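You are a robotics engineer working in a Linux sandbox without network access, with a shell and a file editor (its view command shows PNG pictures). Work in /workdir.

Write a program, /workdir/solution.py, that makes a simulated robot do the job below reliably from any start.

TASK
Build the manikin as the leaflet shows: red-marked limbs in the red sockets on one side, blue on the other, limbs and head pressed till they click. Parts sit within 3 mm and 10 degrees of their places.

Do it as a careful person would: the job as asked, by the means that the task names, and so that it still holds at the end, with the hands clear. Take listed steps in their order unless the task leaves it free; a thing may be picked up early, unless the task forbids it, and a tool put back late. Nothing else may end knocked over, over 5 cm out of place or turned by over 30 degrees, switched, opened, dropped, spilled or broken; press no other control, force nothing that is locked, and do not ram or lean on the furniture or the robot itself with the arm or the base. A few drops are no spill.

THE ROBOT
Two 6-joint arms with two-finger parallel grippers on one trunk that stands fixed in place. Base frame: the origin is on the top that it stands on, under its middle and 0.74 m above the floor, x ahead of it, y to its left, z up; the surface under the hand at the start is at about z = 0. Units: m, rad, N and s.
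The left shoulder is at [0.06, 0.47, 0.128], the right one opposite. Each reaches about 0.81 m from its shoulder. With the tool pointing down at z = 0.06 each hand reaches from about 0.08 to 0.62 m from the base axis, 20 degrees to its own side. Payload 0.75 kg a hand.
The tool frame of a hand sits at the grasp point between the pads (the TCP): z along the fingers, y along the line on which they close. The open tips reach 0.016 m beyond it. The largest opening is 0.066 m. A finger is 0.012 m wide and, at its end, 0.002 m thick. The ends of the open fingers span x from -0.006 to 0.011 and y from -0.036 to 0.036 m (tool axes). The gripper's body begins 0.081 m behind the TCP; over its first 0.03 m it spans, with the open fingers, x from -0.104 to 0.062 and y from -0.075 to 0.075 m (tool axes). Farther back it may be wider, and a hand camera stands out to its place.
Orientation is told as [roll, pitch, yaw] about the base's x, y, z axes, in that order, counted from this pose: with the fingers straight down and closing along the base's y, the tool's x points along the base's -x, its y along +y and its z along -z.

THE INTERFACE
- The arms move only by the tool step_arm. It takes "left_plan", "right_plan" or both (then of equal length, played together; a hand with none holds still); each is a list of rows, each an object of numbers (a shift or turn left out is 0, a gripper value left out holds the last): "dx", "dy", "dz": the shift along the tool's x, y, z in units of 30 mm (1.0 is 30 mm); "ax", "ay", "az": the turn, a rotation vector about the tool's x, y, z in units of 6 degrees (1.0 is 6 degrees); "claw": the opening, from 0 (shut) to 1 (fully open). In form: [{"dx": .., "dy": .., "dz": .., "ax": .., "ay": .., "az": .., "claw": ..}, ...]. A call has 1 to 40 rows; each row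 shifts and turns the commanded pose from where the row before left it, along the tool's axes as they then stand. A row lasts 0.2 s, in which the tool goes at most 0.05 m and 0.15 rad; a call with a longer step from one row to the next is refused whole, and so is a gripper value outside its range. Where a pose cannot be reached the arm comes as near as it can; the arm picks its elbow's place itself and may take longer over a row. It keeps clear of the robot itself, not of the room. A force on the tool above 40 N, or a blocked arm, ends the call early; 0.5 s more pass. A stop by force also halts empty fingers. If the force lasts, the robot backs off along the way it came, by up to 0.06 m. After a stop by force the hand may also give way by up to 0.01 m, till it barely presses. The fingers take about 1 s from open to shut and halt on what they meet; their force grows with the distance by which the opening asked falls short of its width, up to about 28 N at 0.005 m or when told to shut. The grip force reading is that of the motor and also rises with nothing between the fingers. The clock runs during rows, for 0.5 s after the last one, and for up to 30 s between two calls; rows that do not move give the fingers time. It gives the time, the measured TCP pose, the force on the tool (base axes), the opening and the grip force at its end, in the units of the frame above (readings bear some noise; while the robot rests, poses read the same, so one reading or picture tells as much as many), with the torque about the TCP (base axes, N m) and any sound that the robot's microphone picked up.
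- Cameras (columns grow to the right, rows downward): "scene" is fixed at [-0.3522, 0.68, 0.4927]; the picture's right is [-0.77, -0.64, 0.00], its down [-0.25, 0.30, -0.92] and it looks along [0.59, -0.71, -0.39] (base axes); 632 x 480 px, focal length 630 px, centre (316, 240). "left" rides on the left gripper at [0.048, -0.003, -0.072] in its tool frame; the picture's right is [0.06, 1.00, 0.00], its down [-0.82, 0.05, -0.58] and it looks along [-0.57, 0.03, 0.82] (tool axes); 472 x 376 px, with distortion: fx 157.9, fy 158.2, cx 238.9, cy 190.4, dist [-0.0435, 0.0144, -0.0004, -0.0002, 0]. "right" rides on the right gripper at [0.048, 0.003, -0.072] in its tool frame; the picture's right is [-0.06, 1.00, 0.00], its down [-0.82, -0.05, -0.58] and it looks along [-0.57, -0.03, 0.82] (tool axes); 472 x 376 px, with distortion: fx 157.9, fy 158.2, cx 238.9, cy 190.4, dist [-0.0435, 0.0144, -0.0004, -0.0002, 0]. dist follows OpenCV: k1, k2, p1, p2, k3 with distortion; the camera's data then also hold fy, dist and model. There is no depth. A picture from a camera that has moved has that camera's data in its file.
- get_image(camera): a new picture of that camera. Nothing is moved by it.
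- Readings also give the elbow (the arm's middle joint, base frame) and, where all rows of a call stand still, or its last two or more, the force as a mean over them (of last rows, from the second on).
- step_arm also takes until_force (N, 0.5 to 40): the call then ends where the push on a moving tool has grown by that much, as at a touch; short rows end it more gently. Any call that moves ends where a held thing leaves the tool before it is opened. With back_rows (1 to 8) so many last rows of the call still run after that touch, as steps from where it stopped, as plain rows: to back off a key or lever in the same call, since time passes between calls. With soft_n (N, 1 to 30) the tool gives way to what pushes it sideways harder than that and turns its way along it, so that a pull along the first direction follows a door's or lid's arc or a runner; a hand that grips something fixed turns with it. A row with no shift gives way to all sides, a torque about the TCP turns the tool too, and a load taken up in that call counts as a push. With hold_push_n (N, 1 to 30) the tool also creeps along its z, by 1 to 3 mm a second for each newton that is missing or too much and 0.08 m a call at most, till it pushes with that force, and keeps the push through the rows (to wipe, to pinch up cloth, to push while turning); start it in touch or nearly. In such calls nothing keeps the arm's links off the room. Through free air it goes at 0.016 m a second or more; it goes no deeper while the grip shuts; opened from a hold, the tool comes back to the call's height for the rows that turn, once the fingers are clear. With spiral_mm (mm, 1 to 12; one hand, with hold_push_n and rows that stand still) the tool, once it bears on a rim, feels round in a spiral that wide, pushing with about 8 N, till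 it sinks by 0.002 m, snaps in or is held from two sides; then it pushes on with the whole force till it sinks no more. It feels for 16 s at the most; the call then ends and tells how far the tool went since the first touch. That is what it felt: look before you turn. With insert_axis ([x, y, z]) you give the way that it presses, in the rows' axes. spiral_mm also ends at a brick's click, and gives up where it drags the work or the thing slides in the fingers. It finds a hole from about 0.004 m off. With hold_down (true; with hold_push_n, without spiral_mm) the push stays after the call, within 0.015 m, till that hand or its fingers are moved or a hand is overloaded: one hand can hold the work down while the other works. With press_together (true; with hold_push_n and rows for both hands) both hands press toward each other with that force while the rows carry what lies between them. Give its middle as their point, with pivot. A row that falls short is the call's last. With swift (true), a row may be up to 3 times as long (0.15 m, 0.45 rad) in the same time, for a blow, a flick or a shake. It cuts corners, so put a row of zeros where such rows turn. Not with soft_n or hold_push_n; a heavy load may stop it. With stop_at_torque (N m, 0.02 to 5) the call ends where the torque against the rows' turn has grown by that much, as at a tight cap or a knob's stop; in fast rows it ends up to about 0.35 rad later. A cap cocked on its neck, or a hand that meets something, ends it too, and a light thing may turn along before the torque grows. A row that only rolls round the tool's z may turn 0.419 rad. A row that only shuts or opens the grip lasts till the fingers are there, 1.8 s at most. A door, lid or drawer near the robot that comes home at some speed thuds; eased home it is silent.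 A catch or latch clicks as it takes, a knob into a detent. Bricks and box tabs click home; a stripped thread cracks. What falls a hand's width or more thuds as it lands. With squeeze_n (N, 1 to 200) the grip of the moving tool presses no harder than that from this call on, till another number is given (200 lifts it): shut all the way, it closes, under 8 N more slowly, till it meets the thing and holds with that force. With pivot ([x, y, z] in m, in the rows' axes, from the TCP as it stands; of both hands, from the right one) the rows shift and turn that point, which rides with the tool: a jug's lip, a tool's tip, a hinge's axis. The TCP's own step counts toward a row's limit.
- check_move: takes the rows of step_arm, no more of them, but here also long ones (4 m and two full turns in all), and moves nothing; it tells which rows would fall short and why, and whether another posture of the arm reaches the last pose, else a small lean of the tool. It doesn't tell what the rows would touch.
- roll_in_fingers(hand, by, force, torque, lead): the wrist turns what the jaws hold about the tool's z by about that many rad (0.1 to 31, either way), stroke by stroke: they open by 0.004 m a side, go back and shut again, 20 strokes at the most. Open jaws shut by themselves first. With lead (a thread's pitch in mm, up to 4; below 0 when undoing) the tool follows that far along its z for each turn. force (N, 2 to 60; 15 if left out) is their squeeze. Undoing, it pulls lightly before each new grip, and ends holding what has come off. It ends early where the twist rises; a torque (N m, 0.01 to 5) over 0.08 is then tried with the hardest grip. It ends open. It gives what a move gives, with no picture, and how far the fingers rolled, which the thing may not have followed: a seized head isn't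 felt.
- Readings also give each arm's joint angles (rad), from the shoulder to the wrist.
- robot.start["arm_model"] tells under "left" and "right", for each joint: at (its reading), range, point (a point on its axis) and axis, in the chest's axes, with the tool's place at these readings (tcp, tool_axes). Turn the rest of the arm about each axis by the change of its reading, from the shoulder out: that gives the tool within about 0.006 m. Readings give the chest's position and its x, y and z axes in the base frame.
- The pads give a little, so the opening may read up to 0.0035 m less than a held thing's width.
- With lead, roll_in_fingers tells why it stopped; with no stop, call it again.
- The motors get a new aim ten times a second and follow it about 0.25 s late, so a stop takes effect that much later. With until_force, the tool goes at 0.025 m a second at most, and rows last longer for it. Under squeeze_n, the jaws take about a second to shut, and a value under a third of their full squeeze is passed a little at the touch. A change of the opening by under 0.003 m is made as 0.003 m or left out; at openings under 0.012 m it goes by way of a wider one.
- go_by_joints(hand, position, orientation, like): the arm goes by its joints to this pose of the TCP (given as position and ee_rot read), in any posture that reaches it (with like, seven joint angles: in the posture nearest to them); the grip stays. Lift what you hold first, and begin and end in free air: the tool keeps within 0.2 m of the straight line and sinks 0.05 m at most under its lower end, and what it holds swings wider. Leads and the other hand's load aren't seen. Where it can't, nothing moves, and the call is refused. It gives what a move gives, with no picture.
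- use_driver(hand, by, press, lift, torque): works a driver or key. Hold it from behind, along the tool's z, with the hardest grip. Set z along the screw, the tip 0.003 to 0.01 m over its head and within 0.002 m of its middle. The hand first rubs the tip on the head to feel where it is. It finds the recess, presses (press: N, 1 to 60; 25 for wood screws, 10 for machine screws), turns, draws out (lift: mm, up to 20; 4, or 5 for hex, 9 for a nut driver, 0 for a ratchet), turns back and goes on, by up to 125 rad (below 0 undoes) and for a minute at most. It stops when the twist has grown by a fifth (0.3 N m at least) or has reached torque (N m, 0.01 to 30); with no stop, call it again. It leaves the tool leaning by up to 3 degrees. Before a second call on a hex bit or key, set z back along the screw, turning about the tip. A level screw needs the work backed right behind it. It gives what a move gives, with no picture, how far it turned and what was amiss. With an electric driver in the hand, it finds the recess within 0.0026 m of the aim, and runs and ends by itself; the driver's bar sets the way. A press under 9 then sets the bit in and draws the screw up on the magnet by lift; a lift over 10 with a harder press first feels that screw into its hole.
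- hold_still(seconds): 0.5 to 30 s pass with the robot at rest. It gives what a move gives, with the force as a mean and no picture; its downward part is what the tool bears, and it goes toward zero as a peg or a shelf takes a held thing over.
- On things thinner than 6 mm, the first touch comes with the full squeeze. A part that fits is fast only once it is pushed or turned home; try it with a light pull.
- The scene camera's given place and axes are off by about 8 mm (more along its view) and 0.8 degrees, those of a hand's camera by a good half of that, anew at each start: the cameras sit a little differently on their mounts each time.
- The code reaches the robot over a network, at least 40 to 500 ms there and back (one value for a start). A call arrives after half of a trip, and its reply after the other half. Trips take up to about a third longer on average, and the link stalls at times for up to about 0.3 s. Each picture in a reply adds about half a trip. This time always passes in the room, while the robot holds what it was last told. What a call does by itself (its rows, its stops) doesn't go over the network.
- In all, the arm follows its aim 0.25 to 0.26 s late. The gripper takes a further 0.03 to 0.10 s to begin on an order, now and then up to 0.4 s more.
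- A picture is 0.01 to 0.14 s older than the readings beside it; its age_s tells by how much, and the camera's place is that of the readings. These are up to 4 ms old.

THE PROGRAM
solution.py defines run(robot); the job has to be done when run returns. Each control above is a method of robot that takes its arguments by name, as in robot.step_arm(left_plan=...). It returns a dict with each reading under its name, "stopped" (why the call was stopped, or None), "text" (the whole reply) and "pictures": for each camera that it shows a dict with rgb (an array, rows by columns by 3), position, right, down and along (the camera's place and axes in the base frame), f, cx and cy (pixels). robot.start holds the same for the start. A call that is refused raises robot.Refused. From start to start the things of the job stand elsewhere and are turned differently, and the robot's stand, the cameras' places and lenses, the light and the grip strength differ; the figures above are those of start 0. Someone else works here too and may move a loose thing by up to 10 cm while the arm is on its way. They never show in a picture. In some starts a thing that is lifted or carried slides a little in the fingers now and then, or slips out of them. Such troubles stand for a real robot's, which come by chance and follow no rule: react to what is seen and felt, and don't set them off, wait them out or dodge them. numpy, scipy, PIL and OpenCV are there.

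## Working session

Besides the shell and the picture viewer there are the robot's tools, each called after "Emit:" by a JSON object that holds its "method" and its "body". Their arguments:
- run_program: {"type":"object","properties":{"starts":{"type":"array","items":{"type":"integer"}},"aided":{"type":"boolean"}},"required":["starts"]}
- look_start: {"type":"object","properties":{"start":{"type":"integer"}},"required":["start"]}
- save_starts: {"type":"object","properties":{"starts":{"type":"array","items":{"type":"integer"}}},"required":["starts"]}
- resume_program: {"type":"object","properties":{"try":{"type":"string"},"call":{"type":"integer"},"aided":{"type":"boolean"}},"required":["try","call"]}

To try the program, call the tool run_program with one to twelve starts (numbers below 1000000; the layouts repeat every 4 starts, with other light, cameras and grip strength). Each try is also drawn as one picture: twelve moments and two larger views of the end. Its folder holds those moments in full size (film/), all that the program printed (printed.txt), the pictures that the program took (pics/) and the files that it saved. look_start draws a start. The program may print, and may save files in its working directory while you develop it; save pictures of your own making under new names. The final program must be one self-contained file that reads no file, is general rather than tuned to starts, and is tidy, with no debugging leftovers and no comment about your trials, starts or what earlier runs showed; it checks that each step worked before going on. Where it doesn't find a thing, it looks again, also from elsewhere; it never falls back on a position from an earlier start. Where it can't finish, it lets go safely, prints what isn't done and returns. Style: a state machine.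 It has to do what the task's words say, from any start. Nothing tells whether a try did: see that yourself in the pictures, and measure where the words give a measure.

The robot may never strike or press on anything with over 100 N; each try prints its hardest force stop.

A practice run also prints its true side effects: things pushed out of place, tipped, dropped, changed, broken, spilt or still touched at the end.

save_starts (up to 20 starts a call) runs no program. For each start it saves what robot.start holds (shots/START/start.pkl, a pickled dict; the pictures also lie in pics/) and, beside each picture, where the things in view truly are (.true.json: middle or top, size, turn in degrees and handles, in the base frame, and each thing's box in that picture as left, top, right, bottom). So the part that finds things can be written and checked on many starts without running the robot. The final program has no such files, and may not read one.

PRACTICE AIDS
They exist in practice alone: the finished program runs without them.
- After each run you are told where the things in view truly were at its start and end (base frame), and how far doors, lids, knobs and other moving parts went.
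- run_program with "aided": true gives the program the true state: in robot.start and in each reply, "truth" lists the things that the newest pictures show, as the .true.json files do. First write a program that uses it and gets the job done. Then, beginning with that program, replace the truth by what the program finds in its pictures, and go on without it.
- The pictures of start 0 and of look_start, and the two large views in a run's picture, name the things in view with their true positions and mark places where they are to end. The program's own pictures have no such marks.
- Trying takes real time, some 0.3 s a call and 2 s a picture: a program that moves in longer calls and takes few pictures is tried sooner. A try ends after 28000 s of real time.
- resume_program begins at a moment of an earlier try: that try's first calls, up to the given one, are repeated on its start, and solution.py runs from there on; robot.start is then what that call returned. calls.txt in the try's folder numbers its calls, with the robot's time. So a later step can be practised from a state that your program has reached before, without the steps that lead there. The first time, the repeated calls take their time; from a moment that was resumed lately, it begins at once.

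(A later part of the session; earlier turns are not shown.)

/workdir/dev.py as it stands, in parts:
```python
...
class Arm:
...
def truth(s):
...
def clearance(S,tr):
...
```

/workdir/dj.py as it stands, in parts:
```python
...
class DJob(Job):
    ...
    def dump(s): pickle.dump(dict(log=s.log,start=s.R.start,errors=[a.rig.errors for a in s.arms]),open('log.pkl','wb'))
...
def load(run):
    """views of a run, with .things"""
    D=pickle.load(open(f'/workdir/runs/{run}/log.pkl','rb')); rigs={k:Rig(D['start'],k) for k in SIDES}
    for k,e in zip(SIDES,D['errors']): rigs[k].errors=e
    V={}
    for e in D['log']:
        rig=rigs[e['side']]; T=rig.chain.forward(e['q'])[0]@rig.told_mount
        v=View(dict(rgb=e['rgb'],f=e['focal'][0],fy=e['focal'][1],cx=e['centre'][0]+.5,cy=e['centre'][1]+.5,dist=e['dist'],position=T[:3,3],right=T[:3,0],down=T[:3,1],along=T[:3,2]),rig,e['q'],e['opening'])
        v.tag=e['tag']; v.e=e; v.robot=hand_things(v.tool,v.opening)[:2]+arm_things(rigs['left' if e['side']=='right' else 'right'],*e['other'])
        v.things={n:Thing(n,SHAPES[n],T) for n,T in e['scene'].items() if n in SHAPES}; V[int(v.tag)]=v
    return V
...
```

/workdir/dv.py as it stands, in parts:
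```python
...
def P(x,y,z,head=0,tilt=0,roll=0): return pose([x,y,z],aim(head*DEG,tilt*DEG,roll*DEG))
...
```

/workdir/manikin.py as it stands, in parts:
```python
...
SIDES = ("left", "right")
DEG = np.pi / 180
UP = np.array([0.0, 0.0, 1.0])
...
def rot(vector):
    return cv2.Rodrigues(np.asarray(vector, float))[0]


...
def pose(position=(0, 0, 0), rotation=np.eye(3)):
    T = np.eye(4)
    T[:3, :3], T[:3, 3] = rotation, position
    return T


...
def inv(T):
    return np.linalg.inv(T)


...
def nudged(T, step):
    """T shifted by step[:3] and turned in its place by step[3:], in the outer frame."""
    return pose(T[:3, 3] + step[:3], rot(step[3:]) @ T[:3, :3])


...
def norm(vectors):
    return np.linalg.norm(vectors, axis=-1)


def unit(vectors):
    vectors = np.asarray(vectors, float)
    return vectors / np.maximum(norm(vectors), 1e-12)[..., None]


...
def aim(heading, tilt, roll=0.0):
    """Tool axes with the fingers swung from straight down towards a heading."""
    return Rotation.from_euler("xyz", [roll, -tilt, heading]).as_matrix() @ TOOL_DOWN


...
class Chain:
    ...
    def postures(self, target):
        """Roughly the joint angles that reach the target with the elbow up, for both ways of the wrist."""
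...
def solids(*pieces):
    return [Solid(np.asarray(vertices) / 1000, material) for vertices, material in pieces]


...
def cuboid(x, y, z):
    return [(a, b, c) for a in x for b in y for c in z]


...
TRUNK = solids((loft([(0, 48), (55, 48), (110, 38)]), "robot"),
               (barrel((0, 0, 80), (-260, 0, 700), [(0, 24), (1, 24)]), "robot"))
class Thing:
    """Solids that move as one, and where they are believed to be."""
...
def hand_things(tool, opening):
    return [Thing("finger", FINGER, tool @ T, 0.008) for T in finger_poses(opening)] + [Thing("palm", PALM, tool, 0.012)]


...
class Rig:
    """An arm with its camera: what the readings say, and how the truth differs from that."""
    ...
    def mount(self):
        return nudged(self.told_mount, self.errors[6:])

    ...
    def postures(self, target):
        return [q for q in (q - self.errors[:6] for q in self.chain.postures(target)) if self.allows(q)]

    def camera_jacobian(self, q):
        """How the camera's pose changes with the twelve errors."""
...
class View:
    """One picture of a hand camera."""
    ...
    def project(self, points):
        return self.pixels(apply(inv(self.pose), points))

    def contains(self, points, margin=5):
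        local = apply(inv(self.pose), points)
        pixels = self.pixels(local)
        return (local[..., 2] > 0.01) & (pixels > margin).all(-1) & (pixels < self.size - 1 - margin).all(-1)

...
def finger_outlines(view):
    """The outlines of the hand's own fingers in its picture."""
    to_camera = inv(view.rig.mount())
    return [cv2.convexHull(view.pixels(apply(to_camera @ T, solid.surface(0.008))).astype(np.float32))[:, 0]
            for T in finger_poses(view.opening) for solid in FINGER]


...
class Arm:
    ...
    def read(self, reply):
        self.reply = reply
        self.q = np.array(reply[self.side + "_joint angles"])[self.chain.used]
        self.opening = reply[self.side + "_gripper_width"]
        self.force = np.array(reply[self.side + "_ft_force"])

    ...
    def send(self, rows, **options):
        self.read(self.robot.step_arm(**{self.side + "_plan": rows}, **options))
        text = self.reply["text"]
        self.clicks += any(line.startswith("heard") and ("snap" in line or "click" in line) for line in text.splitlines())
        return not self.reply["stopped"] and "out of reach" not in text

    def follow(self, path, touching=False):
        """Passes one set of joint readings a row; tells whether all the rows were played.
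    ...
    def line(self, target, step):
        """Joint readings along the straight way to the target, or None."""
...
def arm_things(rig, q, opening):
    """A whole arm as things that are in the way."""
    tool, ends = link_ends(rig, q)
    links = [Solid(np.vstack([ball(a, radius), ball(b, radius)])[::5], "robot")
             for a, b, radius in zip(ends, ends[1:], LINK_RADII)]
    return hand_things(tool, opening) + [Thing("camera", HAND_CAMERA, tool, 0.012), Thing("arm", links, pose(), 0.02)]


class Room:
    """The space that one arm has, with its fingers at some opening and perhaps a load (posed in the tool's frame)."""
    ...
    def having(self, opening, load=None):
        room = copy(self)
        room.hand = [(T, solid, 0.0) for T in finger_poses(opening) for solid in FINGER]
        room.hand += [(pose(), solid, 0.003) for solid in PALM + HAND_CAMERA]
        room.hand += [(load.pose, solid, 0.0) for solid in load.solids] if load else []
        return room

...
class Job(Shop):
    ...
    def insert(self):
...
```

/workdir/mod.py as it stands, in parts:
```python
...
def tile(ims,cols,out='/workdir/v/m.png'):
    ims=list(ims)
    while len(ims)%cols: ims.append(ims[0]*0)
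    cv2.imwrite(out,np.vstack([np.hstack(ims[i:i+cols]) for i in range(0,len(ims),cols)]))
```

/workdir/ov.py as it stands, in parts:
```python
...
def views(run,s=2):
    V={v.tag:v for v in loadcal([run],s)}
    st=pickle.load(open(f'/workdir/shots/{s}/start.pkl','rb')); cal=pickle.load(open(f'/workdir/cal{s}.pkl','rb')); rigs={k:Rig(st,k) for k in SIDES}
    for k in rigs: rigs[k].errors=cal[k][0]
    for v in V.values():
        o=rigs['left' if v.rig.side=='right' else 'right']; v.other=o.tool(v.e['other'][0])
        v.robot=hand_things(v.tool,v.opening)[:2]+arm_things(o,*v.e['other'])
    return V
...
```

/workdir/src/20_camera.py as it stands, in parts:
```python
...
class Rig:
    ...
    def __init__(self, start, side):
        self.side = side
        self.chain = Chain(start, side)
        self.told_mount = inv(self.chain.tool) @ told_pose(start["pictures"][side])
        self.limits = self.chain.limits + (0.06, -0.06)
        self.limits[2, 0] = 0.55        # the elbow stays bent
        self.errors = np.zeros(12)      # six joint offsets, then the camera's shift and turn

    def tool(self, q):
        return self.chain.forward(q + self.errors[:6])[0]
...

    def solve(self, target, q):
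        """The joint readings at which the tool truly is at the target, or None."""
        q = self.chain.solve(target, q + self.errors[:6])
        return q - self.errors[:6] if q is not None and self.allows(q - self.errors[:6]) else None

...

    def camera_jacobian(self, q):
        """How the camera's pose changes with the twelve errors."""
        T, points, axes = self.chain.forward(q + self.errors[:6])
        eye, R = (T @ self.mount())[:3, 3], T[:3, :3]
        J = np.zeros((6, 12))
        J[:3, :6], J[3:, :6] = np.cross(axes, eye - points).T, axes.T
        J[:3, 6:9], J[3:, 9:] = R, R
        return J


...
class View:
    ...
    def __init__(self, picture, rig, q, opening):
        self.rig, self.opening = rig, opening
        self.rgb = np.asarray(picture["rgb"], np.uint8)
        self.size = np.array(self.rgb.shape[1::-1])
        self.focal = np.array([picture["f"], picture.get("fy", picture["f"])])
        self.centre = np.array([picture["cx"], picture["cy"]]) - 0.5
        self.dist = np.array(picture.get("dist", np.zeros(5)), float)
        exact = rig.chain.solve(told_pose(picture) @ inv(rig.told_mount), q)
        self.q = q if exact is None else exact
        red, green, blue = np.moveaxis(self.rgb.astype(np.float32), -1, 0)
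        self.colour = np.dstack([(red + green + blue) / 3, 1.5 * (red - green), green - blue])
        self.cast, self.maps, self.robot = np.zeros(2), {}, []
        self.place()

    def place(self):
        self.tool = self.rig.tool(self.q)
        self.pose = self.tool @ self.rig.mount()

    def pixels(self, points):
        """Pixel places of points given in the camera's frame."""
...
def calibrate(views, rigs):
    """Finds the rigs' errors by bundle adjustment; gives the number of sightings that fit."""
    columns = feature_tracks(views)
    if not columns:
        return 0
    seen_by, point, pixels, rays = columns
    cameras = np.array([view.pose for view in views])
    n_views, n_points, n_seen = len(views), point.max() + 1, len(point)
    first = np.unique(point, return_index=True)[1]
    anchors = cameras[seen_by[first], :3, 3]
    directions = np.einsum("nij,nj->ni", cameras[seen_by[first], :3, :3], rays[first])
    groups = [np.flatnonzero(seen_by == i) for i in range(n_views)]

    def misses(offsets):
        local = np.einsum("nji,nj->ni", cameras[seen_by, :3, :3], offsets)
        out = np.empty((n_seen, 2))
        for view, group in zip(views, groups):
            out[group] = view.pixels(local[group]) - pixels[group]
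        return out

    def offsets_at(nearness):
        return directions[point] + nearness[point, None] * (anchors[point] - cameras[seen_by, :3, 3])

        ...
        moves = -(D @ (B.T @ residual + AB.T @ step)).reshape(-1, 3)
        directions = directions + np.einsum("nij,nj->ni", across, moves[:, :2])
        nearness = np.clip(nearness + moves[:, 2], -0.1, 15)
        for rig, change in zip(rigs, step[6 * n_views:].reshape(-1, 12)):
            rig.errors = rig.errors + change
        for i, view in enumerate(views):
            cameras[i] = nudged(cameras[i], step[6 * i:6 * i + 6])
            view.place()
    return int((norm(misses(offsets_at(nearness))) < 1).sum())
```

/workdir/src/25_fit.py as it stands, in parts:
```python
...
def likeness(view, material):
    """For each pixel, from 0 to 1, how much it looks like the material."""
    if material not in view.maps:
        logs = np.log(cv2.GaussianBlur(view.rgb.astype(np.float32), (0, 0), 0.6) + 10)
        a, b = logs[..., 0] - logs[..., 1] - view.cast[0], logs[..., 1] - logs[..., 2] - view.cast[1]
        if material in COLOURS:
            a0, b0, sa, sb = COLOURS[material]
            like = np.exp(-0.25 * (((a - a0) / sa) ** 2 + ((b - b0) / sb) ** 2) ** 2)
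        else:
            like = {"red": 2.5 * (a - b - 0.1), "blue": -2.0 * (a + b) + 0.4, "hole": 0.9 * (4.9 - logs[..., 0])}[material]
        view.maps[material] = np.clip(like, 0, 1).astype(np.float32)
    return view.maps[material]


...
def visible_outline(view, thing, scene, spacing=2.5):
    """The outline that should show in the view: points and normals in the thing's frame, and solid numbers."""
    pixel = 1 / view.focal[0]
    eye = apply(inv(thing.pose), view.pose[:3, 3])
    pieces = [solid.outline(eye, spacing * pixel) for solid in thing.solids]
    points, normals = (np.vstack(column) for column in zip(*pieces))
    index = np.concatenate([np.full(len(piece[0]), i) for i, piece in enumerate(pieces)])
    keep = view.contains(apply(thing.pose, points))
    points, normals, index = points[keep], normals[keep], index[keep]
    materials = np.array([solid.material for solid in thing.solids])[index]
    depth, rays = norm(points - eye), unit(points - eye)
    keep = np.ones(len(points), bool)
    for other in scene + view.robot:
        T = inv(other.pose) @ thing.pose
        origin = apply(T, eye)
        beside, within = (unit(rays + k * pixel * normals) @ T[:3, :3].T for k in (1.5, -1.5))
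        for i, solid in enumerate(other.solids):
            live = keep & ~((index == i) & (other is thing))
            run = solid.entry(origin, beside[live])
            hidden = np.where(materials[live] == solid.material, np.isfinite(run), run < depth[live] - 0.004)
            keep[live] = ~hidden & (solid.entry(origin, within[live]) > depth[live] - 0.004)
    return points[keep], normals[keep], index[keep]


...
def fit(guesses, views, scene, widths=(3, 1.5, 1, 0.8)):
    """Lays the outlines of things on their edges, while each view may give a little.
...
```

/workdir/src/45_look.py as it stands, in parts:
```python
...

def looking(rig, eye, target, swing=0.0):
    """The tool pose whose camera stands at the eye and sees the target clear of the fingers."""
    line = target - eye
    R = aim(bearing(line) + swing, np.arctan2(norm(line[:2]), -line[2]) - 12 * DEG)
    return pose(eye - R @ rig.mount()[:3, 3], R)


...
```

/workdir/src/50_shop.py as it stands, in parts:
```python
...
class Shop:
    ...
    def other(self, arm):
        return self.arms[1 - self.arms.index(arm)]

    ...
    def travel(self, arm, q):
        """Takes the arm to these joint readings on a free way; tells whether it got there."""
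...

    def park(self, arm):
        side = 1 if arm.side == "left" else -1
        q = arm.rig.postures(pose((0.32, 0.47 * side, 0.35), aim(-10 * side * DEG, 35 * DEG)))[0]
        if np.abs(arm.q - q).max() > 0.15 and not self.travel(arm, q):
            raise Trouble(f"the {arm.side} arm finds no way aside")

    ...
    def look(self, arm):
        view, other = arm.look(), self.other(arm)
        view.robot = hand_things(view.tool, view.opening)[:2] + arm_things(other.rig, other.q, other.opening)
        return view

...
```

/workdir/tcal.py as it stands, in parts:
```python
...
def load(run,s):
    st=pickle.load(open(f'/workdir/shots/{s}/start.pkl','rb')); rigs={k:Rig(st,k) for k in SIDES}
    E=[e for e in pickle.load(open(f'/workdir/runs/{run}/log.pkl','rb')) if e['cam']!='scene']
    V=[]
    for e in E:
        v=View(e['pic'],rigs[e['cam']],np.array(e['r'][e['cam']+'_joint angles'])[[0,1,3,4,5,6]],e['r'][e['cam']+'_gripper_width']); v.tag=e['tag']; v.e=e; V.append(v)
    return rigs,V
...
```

```bash
cd /workdir; export OMP_NUM_THREADS=1; python - <<'E'
from dv import *
from mod import tile
import dev
ims=[]
for s in range(20):
    st=pickle.load(open(f'shots/{s}/start.pkl','rb'))
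    if s<8: print(s,st['left_position'],st['right_position'],np.round(st['pictures']['scene']['position'],2),st['left_gripper_width'])
    if s<12: ims.append(cv2.resize(np.array(st['pictures']['scene']['rgb'],np.uint8)[...,::-1],(316,240),interpolation=cv2.INTER_AREA))
tile(ims,4)
for s in range(4):
    print(s,{k:(np.round(v['centre'][:2],3).tolist(),v['yaw']) for k,v in dev.truth(s).items() if 'leg' not in k and 'arm' not in k})
E
cat tcal.py | head -40; sed -n 1,12p mod.py | cut -c1-200
```

```text
0 [0.3494, 0.0502, 0.2244] [0.3576, -0.2147, 0.2269] [-0.35  0.68  0.49] 0.066
1 [0.3432, 0.0778, 0.2503] [0.3446, -0.2358, 0.227] [-0.55 -0.86  0.45] 0.066
2 [0.3945, 0.4695, 0.2021] [0.3359, -0.46, 0.329] [-0.49 -0.73  0.54] 0.0661
3 [0.2857, 0.0268, 0.2249] [0.3265, -0.3004, 0.2278] [-0.55  0.83  0.62] 0.0661
4 [0.3367, 0.1065, 0.2257] [0.4333, -0.3632, 0.2271] [-0.27 -0.77  0.48] 0.0661
5 [0.3435, 0.0849, 0.2559] [0.2949, -0.1949, 0.2612] [-0.33 -0.59  0.37] 0.066
6 [0.3943, 0.4698, 0.202] [0.2645, -0.4111, 0.3234] [-0.55 -0.62  0.55] 0.0659
7 [0.2874, 0.0161, 0.2246] [0.3267, -0.3173, 0.3195] [-0.48  0.54  0.34] 0.0659
0 {'stand': ([0.22, 0.08], -89.0), 'pelvis': ([0.131, -0.045], -117.0), 'waist ball': ([0.079, 0.071], -81.0), 'chest': ([0.04, 0.226], -58.0), 'neck': ([0.156, -0.145], -112.0), 'head': ([0.047, -0.185], -123.0), 'leaflet': ([0.485, 0.155], -88.0), 'limb holderR': ([0.242, -0.151], -91.0), 'limb holderL': ([0.268, 0.263], -85.0)}
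1 {'stand': ([0.299, 0.053], -72.0), 'pelvis': ([0.15, 0.027], -83.0), 'chest': ([0.039, 0.165], -53.0), 'neck': ([0.131, -0.047], -103.0), 'head': ([0.048, -0.128], -117.0), 'limb holderR': ([0.306, -0.135], -121.0), 'leaflet': ([0.532, 0.031], -88.0), 'limb holderL': ([0.318, 0.29], -69.0), 'waist ball': ([0.071, 0.064], -104.0)}
2 {'stand': ([0.24, -0.018], -97.0), 'pelvis': ([0.111, -0.026], -107.0), 'waist ball': ([0.105, 0.062], -103.0), 'chest': ([0.016, 0.186], -102.0), 'neck': ([0.025, -0.164], -94.0), 'head': ([0.032, -0.23], -91.0), 'limb holderL': ([0.222, 0.245], -107.0), 'limb holderR': ([0.218, -0.235], -103.0), 'leaflet': ([0.443, 0.067], -92.0), 'ink pad': ([0.015, -0.77], -90.0)}
3 {'stand': ([0.282, 0.024], -93.0), 'pelvis': ([0.166, -0.008], -77.0), 'waist ball': ([0.108, 0.078], -115.0), 'chest': ([0.154, 0.269], -79.0), 'neck': ([0.164, -0.104], -115.0), 'limb holderR': ([0.262, -0.198], -114.0), 'leaflet': ([0.509, 0.065], -87.0), 'limb holderL': ([0.293, 0.209], -56.0), 'head': ([0.152, -0.272], -74.0)}
from manikin import *
import pickle,time,sys
np.set_printoptions(precision=2,suppress=True,linewidth=200)
def load(run,s):
    st=pickle.load(open(f'/workdir/shots/{s}/start.pkl','rb')); rigs={k:Rig(st,k) for k in SIDES}
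    E=[e for e in pickle.load(open(f'/workdir/runs/{run}/log.pkl','rb')) if e['cam']!='scene']
    V=[]
    for e in E:
        v=View(e['pic'],rigs[e['cam']],np.array(e['r'][e['cam']+'_joint angles'])[[0,1,3,4,5,6]],e['r'][e['cam']+'_gripper_width']); v.tag=e['tag']; v.e=e; V.append(v)
    return rigs,V
def show(rigs):
    for r in rigs.values(): print('  ',r.errors[:6]/DEG,r.errors[6:9]*1000,r.errors[9:]/DEG)
if __name__=='__main__':
  for run,s in(('005_start2',2),('005_start6',6)):
    rigs,V=load(run,s); t=time.time()
    print(np.std([gap(v.rig.chain.forward(v.q)[0],pose(v.e['r'][v.rig.side+'_position'],Rotation.from_euler('xyz',v.e['r'][v.rig.side+'_ee_rot']).as_matrix()@TOOL_DOWN)) for v in V],0)*1000)
    print(calibrate(V,list(rigs.values())),time.time()-t); show(rigs); ref=[(v.pose,v.tool) for v in V]
    pickle.dump({k:(r.errors,r.told_mount) for k,r in rigs.items()},open(f'cal{s}.pkl','wb'))
    for sub in(slice(0,None,4),slice(1,None,4),slice(2,None,4),slice(3,None,3)):
        for r in rigs.values(): r.errors=np.zeros(12)
        for v in V: v.place()
        t=time.time(); n=calibrate(V[sub],list(rigs.values()))
        for v in V: v.place()
        D=np.array([np.r_[gap(v.pose,a),gap(v.tool,b)[:3]] for v,(a,b) in zip(V,ref)])
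        print(n,'%.1fs'%(time.time()-t),'cam mm',np.sqrt((D[:,:3]**2).mean(0))*1000,'deg',np.sqrt((D[:,3:6]**2).mean(0))/DEG,'tcp',np.sqrt((D[:,6:]**2).mean(0))*1000)
from tcal import *
import dev
def loadcal(runs,s=2):
    cal=pickle.load(open(f'/workdir/cal{s}.pkl','rb')); out=[]
    for run in runs:
        rigs,V=load(run,s)
        for k,r in rigs.items(): r.errors=cal[k][0]
        for v in V: v.place()
        out+=V
    return out
def look(v,target,half,n=400,grid=None,up=UP):
    """virtual pinhole view centred on target, half = half width in m at the target"""
```

View /workdir/v/m.png

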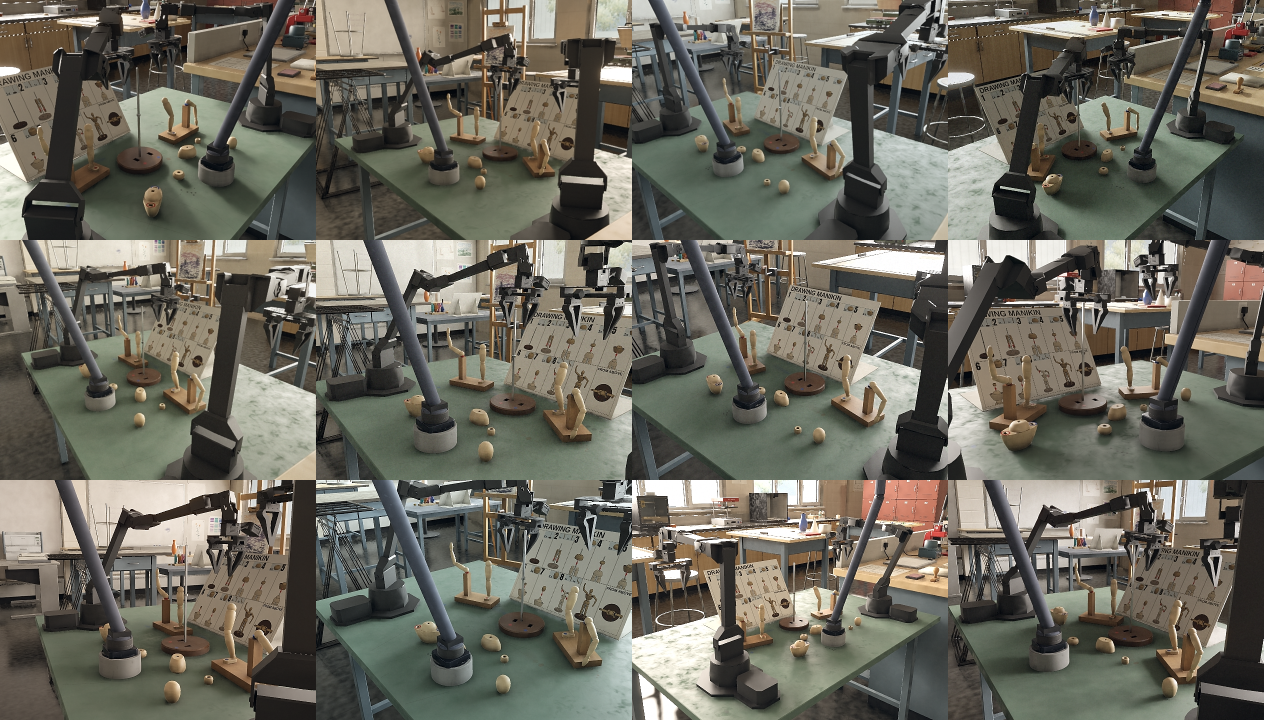

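```bash
cd /workdir; export OMP_NUM_THREADS=1; cat > design.py <<'E'
from dv import *
import dev
print({k:v['size'] for k,v in dev.truth(0).items() if k in('head','neck','waist ball','pelvis')})
st=pickle.load(open('shots/2/start.pkl','rb')); rig=Rig(st,'left'); rr=Rig(st,'right')
blk=Thing('x',solids((cuboid((120,620),(-330,330),(0,300)),'paper')),pose(),.015)
qpark=rr.postures(P(.32,-.47,.35,10,35))[0]
room=Room(rig,[blk,Thing('t',TRUNK,pose(),.012)]+arm_things(rr,qpark,.066)).having(.066)
rng=np.random.default_rng(0); C=[]
G=np.array([(x,y,.02) for x in np.arange(-.05,.41,.05) for y in np.arange(-.1,.46,.05)])
V=View(st['pictures']['left'],rig,rig.chain.at,.066); m=np.ones((376,472),np.uint8)
for c in finger_outlines(V): cv2.fillConvexPoly(m,np.round(c).astype(np.int32),0)
while len(C)<1500:
    p=(rng.integers(2,25)*2,rng.integers(0,26)*2,rng.choice([35,35,35,38,44,50]),rng.integers(-18,9)*10,rng.integers(-1,8)*10,rng.integers(-3,4)*20)
    T=P(*np.array(p[:3])/100,p[3],p[4])@pose(rotation=rot(UP*p[5]*DEG))
    qs=[q for q in rig.postures(T) if q[4]>.4 and abs(q[3])<1.3 and abs(q[5])<2.6 and q[4]<2.0 and .7<q[2]<2.5]
    if not qs or room.clearance(qs[0])<.03: continue
    q=qs[0]; V.pose=T@rig.mount(); px=np.clip(V.project(G).astype(int),0,(471,375)); seen=V.contains(G,15)&(m[px[:,1],px[:,0]]>0)
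    L=np.array([[.48,y,.15] for y in(-.1,0,.1,.2)]); px=np.clip(V.project(L).astype(int),0,(471,375)); ls=(V.contains(L,15)&(m[px[:,1],px[:,0]]>0)).mean()
    J=rig.camera_jacobian(q); e=V.pose[:3,3]; N=np.zeros((6,7)); N[:3,:3]=np.eye(3); N[3:,3:6]=np.eye(3); N[:3,3:6]=np.cross(np.eye(3),e-(.3,0,.1)).T; N[:3,6]=e-(.3,0,.1)
    A=np.c_[J,N]/np.r_[[.001/np.sqrt(.1+ls)]*3,[.08*DEG]*3][:,None]
    u=unit(G-e); w=seen/norm(G-e)**2
    C.append(dict(p=p,q=q,H=A.T@A,cov=w[:,None,None]*(np.eye(3)-u[:,:,None]*u[:,None]),ls=ls,seen=seen))
W=[q for p in [(.24,0,.09,-60,60),(.24,0,.3,-70,40),(.1,.05,.02,-90,40),(.24,.25,.12,-90,80),(.05,.2,.04,-130,40),(.3,.1,.1,-120,70)] for q in rig.postures(P(*p))[:1]]
JW=np.vstack([rig.camera_jacobian(q)*np.r_[1,1,1,.1,.1,.1][:,None] for q in W])
H0=np.diag(np.r_[[2*DEG]*6,[.005]*3,[.6*DEG]*3,[1]*3,[1,1,.1*DEG],[1]]**-2.)
def cost(S):
    H=H0+sum(C[i]['H'] for i in S); e=np.sqrt(np.trace(JW@np.linalg.inv(H)[:12,:12]@JW.T)/len(W))*1e3
    c=np.sqrt(np.trace(np.linalg.inv(sum(C[i]['cov'] for i in S)+np.eye(3)*.3),axis1=1,axis2=2)).mean()
    return e+4*c,e,c
S=list(range(12))
for it in range(3):
    for k in range(12): S[k]=min((i for i in range(len(C)) if i not in S[:k]+S[k+1:]),key=lambda i:cost(S[:k]+[i]+S[k+1:])[0])
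    print(cost(S))
q0=rig.postures(P(.32,.47,.35,-10,35))[0]; d=lambda a,b:np.abs(a-b).max()
def length(S): Q=[q0]+[C[i]['q'] for i in S]+[q0]; return sum(d(a,b) for a,b in zip(Q,Q[1:]))
for it in range(20000):
    a,b=sorted(rng.integers(0,13,2)); S2=S[:a]+S[a:b][::-1]+S[b:]
    if length(S2)<length(S)+.3*rng.exponential()*(1-it/18000): S=S2
print(length(S))
for i in S: print(tuple(int(x) for x in C[i]['p']),C[i]['q'],C[i]['ls'],C[i]['seen'].mean().round(2))
print(sum(C[i]['seen'].astype(int) for i in S).reshape(10,-1))
E
python design.py
```

```text
{'pelvis': [0.064, 0.04, 0.032], 'waist ball': [0.034, 0.034, 0.018], 'neck': [0.02, 0.02, 0.015], 'head': [0.032, 0.032, 0.04]}
(np.float64(3.3303855367048714), np.float64(1.3211040753473504), np.float64(0.5023203653393802))
(np.float64(3.312018279475023), np.float64(1.3508189952243912), np.float64(0.4902998210626579))
(np.float64(3.312018279475023), np.float64(1.3508189952243912), np.float64(0.4902998210626579))
13.678581751684364
(28, 22, 35, -140, -10, 0) [ 0.9531 -0.0042  1.1694 -0.1901  1.9838 -1.5662] 1.0 0.82
(24, 36, 35, -70, 30, 60) [ 0.1103 -0.6321  1.7998  0.4694  1.707  -2.0302] 1.0 0.82
(40, 34, 35, -170, -10, 0) [ 0.4185 -0.0015  1.1662 -0.1006  1.8305 -2.5816] 0.75 0.78
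(48, 44, 35, -90, 40, 40) [-0.2301  0.3242  0.873   0.7591  2.     -2.1897] 1.0 0.73
(42, 50, 35, -80, 10, 0) [-0.1793  0.0931  1.0463  0.1918  1.996  -1.4957] 1.0 0.63
(30, 46, 35, -70, 70, 40) [-0.7578 -0.3861  1.9905  1.1808  1.941  -2.4496] 1.0 0.57
(36, 48, 38, -20, 70, 20) [-0.5405 -0.7118  2.101   1.025   1.0237 -1.4566] 1.0 0.0
(6, 30, 35, -60, 20, -20) [ 1.8697 -0.7019  1.7793 -0.2612  1.8133  1.0765] 1.0 0.88
(6, 10, 35, 60, -10, 40) [1.5198 0.0193 1.1407 0.0979 1.8335 1.9013] 0.75 0.81
(6, 4, 35, -30, 60, -60) [ 1.982   0.0544  1.4313 -1.0389  1.5165  2.488 ] 1.0 0.38
(6, 8, 35, -40, 10, -40) [ 1.6429  0.129   0.9982 -0.1497  1.9079  1.5858] 1.0 0.77
(6, 10, 35, 20, -10, 40) [1.48   0.0926 1.047  0.1818 1.9512 1.2029] 1.0 0.82
[[ 8  7  7  7  7  6  6  4  5  5  4  3]
 [ 8  9  8  8  8  8  7  6  6  7  8  4]
 [ 8  8  9  8  8  8  8  7  8  7  8  8]
 [ 8  8  9  9  8  8  9  7  7  8  8  7]
 [ 7  9  9 10  9  9 10 10  8  8  8  8]
 [ 9  9  9  9 10  9  9 11 10  8  8  7]
 [ 8  9  9  9  9 10  9  8  9  9  8  7]
 [ 8  8  9 10 10 10  9  7  7  7  7  6]
 [ 9  9  9 10 10 10 10  7  7  6  6  6]
 [ 9 10 11 11 11 11  8  7  7  6  6  4]]
```

```bash
cd /workdir; export OMP_NUM_THREADS=1; python - <<'E'
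from dv import *
import dev
for s in range(20):
    st=pickle.load(open(f'shots/{s}/start.pkl','rb'))
    class R: start=st
    o=[]
    for side in SIDES:
        a=Arm(R,side); T=a.tool; out=unit((T[:3,3]-a.chain.points[1])*(1,1,0)); ok=[]
        for lean in (0,10,20,30,40):
            if a.line(nudged(T,np.r_[0,0,max(0,.34-T[2,3]),np.cross(out,UP)*lean*DEG]),.02) is not None: ok.append(lean)
        o.append('%s %s %s'%(np.round(T[:3,3],2),np.round(a.q[[2,4]],2),ok[:1]))
    print(s,*o,'rod %.0f'%(1e3*norm(np.array(st['left_position'][:2])-dev.truth(s)['stand']['centre'][:2])))
rig=Rig(st,'left')
for p in [(.2,.4,.5,-60,60),(.16,.3,.48,-50,50),(.22,.3,.46,-60,50),(.22,.1,.36,-50,30)]: print(p,rig.postures(P(*p)))
E
```

```text
0 [0.35 0.05 0.22] [0.6  1.92] [30] [ 0.36 -0.21  0.23] [1.42 1.62] [0] rod 133
1 [0.34 0.08 0.25] [0.72 1.91] [20] [ 0.34 -0.24  0.23] [1.52 1.6 ] [0] rod 51
2 [0.39 0.47 0.2 ] [1.73 1.49] [0] [ 0.34 -0.46  0.33] [1.46 1.91] [0] rod 511
3 [0.29 0.03 0.23] [0.75 1.85] [20] [ 0.33 -0.3   0.23] [1.72 1.57] [0] rod 5
4 [0.34 0.11 0.22] [1.07 1.72] [10] [ 0.43 -0.36  0.23] [1.44 1.61] [0] rod 120
5 [0.34 0.08 0.26] [0.74 1.91] [20] [ 0.3  -0.2   0.26] [1.43 1.7 ] [0] rod 55
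6 [0.39 0.47 0.2 ] [1.74 1.49] [0] [ 0.26 -0.41  0.32] [1.66 1.92] [0] rod 512
7 [0.29 0.02 0.22] [0.63 1.9 ] [30] [ 0.33 -0.32  0.32] [1.4  1.88] [0] rod 10
8 [0.34 0.08 0.22] [0.86 1.8 ] [20] [ 0.28 -0.21  0.31] [1.29 1.87] [0] rod 124
9 [0.33 0.11 0.23] [1.11 1.71] [10] [ 0.3  -0.18  0.3 ] [1.2  1.85] [0] rod 69
10 [0.4  0.47 0.25] [1.58 1.64] [0] [ 0.3  -0.46  0.25] [1.87 1.67] [0] rod 512
11 [0.35 0.07 0.22] [0.79 1.83] [20] [ 0.33 -0.25  0.23] [1.6  1.58] [0] rod 78
12 [0.35 0.04 0.22] [0.35 2.03] [] [ 0.27 -0.22  0.32] [1.33 1.89] [0] rod 138
13 [0.34 0.09 0.25] [0.84 1.87] [20] [ 0.32 -0.15  0.26] [1.24 1.74] [0] rod 57
14 [0.4  0.47 0.26] [1.54 1.68] [0] [ 0.29 -0.38  0.27] [1.82 1.71] [0] rod 512
15 [0.29 0.02 0.25] [0.39 2.06] [] [ 0.27 -0.23  0.31] [1.36 1.87] [0] rod 6
16 [0.34 0.09 0.22] [0.94 1.77] [20] [ 0.33 -0.25  0.28] [1.41 1.75] [0] rod 122
17 [0.33 0.13 0.25] [1.13 1.76] [10] [ 0.35 -0.23  0.25] [1.4  1.67] [0] rod 85
18 [0.39 0.47 0.2 ] [1.74 1.49] [0] [ 0.28 -0.31  0.34] [1.44 1.94] [0] rod 511
19 [0.35 0.07 0.25] [0.67 1.94] [20] [ 0.33 -0.25  0.23] [1.59 1.58] [0] rod 81
(0.2, 0.4, 0.5, -60, 60) []
(0.16, 0.3, 0.48, -50, 50) [array([ 1.5397, -0.7262,  1.4904, -0.4943,  1.6184,  0.4429]), array([ 1.5397, -0.7262,  1.4904,  2.6473, -1.6184, -2.6987])]
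(0.22, 0.3, 0.46, -60, 50) [array([ 0.422 , -0.676 ,  1.5646,  0.4664,  1.4938, -0.4731]), array([ 0.422 , -0.676 ,  1.5646, -2.6752, -1.4938,  2.6685])]
(0.22, 0.1, 0.36, -50, 30) [array([ 1.2553, -0.1106,  1.3408, -0.1899,  1.4224,  0.3638]), array([ 1.2553, -0.1106,  1.3408,  2.9517, -1.4224, -2.7778])]
```

```bash
cd /workdir; export OMP_NUM_THREADS=1; cat > ed.py <<'E'
def sub(f,a,b):
    f='/workdir/src/'+f if not f.startswith('/') else f
    t=open(f).read(); assert t.count(a)==1,(f,a,t.count(a)); open(f,'w').write(t.replace(a,b))
def between(f,a,b,new):
    """replace from marker a up to (not including) marker b"""
    f='/workdir/src/'+f if not f.startswith('/') else f
    t=open(f).read(); i=t.index(a); j=t.index(b,i+1) if b else len(t); open(f,'w').write(t[:i]+new+t[j:])
E
python - <<'E'
from ed import *
between('20_camera.py','    def solve(self, target, q):','    def camera_jacobian','''    def solve(self, target, near):
        """The joint readings at which the tool truly is at the target, or None; no joint goes farther past a limit."""
        q = self.chain.solve(target, near + self.errors[:6])
        return q - self.errors[:6] if q is not None and self.excess(q - self.errors[:6]) <= self.excess(near) else None

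    def excess(self, q):
        return np.abs(q - np.clip(q, *self.limits.T)).max()

    def postures(self, target):
        return [q for q in (q - self.errors[:6] for q in self.chain.postures(target)) if not self.excess(q)]

''')
sub('20_camera.py','self.cast, self.maps, self.robot = np.zeros(2), {}, []','self.maps, self.other_arm = {}, []')
sub('20_camera.py','''        self.pose = self.tool @ self.rig.mount()
''','''        self.pose = self.tool @ self.rig.mount()
        self.fingers = hand_things(self.tool, self.opening)[:2]
''')
sub('20_camera.py','''then the camera's shift and turn
''','''then the camera's shift and turn
        self.cast = np.zeros(2)         # the tint of the light and the camera
''')
sub('20_camera.py','gives the number of sightings that fit."""','gives the near points that it has located."""')
sub('20_camera.py','''        return 0
''','''        return np.empty((0, 3))
''')
sub('20_camera.py','''    return int((norm(misses(offsets_at(nearness))) < 1).sum())
''','''    sure = (np.bincount(point, norm(misses(offsets_at(nearness))) < 1) >= 3) & (nearness > 0.5)
    return anchors[sure] + directions[sure] / nearness[sure, None]
''')
sub('25_fit.py','view.cast[0], logs[..., 1] - logs[..., 2] - view.cast[1]','view.rig.cast[0], logs[..., 1] - logs[..., 2] - view.rig.cast[1]')
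sub('25_fit.py','scene + view.robot','scene + view.fingers + view.other_arm')
sub('50_shop.py','view.robot = hand_things(view.tool, view.opening)[:2] + arm_things','view.other_arm = arm_things')
sub('50_shop.py','    def park(self, arm):','''    def rise(self, arm):
        """Lifts the hand straight out of the things, leaning it towards its shoulder as far as the reach demands."""
        tool = arm.tool
        axis = np.cross(unit((tool[:3, 3] - arm.chain.points[1]) * (1, 1, 0)), UP)
        for lean in np.arange(0, 61, 10) * DEG if tool[2, 3] < 0.335 else []:
            path = arm.line(nudged(tool, np.r_[0, 0, 0.345 - tool[2, 3], axis * lean]), 0.02)
            if path is not None:
                return arm.follow(path)

    def tour(self):
        """Views from all the outlooks, above the space in which things may stand."""
        self.things["unknown"], views = UNKNOWN, []
        for arm, mirror in zip(self.arms, (1, -1)):
            self.park(self.other(arm))
            for x, y, z, heading, tilt, spin in OUTLOOKS:
                R = aim(mirror * heading * DEG, tilt * DEG) @ rot(UP * mirror * spin * DEG)
                if any(self.travel(arm, q) for q in arm.rig.postures(pose((x, mirror * y, z), R))[:1]):
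                    arm.send([{}])
                    views.append(self.look(arm))
        self.park(arm)
        del self.things["unknown"]
        return views

    def park(self, arm):''')
sub('45_look.py','def looking(','''# Places of the left hand above all things, with its heading, tilt and spin; the right hand takes their mirror images.
OUTLOOKS = ((0.28, 0.22, 0.35, -140, -10, 0), (0.40, 0.34, 0.35, -170, -10, 0), (0.42, 0.50, 0.35, -80, 10, 0),
            (0.48, 0.44, 0.35, -90, 40, 40), (0.30, 0.46, 0.35, -70, 70, 40), (0.36, 0.48, 0.38, -20, 70, 20),
            (0.24, 0.36, 0.35, -70, 30, 60), (0.22, 0.10, 0.36, -50, 30, 0), (0.06, 0.10, 0.35, 60, -10, 40),
            (0.06, 0.04, 0.35, -30, 60, -60), (0.06, 0.08, 0.35, -40, 10, -40), (0.06, 0.30, 0.35, -60, 20, -20))
UNKNOWN = Thing("unknown", solids((cuboid((120, 620), (-330, 330), (0, 300)), "paper")), pose(), 0.015)


def looking(''')
sub('/workdir/dj.py',"v.robot=hand_things(v.tool,v.opening)[:2]+arm_things","v.other_arm=arm_things")
E
python build.py; python - <<'E'
from dv import *
for s in (0,12,15,7):
    st=pickle.load(open(f'shots/{s}/start.pkl','rb'))
    class R: start=st
    a=Arm(R,'left'); T=a.tool; out=unit((T[:3,3]-a.chain.points[1])*(1,1,0))
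    print([lean for lean in range(0,61,10) if a.line(nudged(T,np.r_[0,0,max(0,.345-T[2,3]),np.cross(out,UP)*lean*DEG]),.02) is not None])
E
cat > solution.py <<'E'
import sys; sys.path.insert(0,'/workdir')
from dj import *
def run(robot):
    j=DJob(robot,None); t=time.time()
    for a in j.arms: j.rise(a)
    V=j.tour(); print(len(V),j.arms[1].reply['time'],time.time()-t); j.dump()
    pickle.dump(j.R.truth,open('truth.pkl','wb'))
E
```

```text
[30, 40, 50, 60]
[30, 40, 50, 60]
[20, 30, 40, 50, 60]
[30, 40, 50, 60]
```

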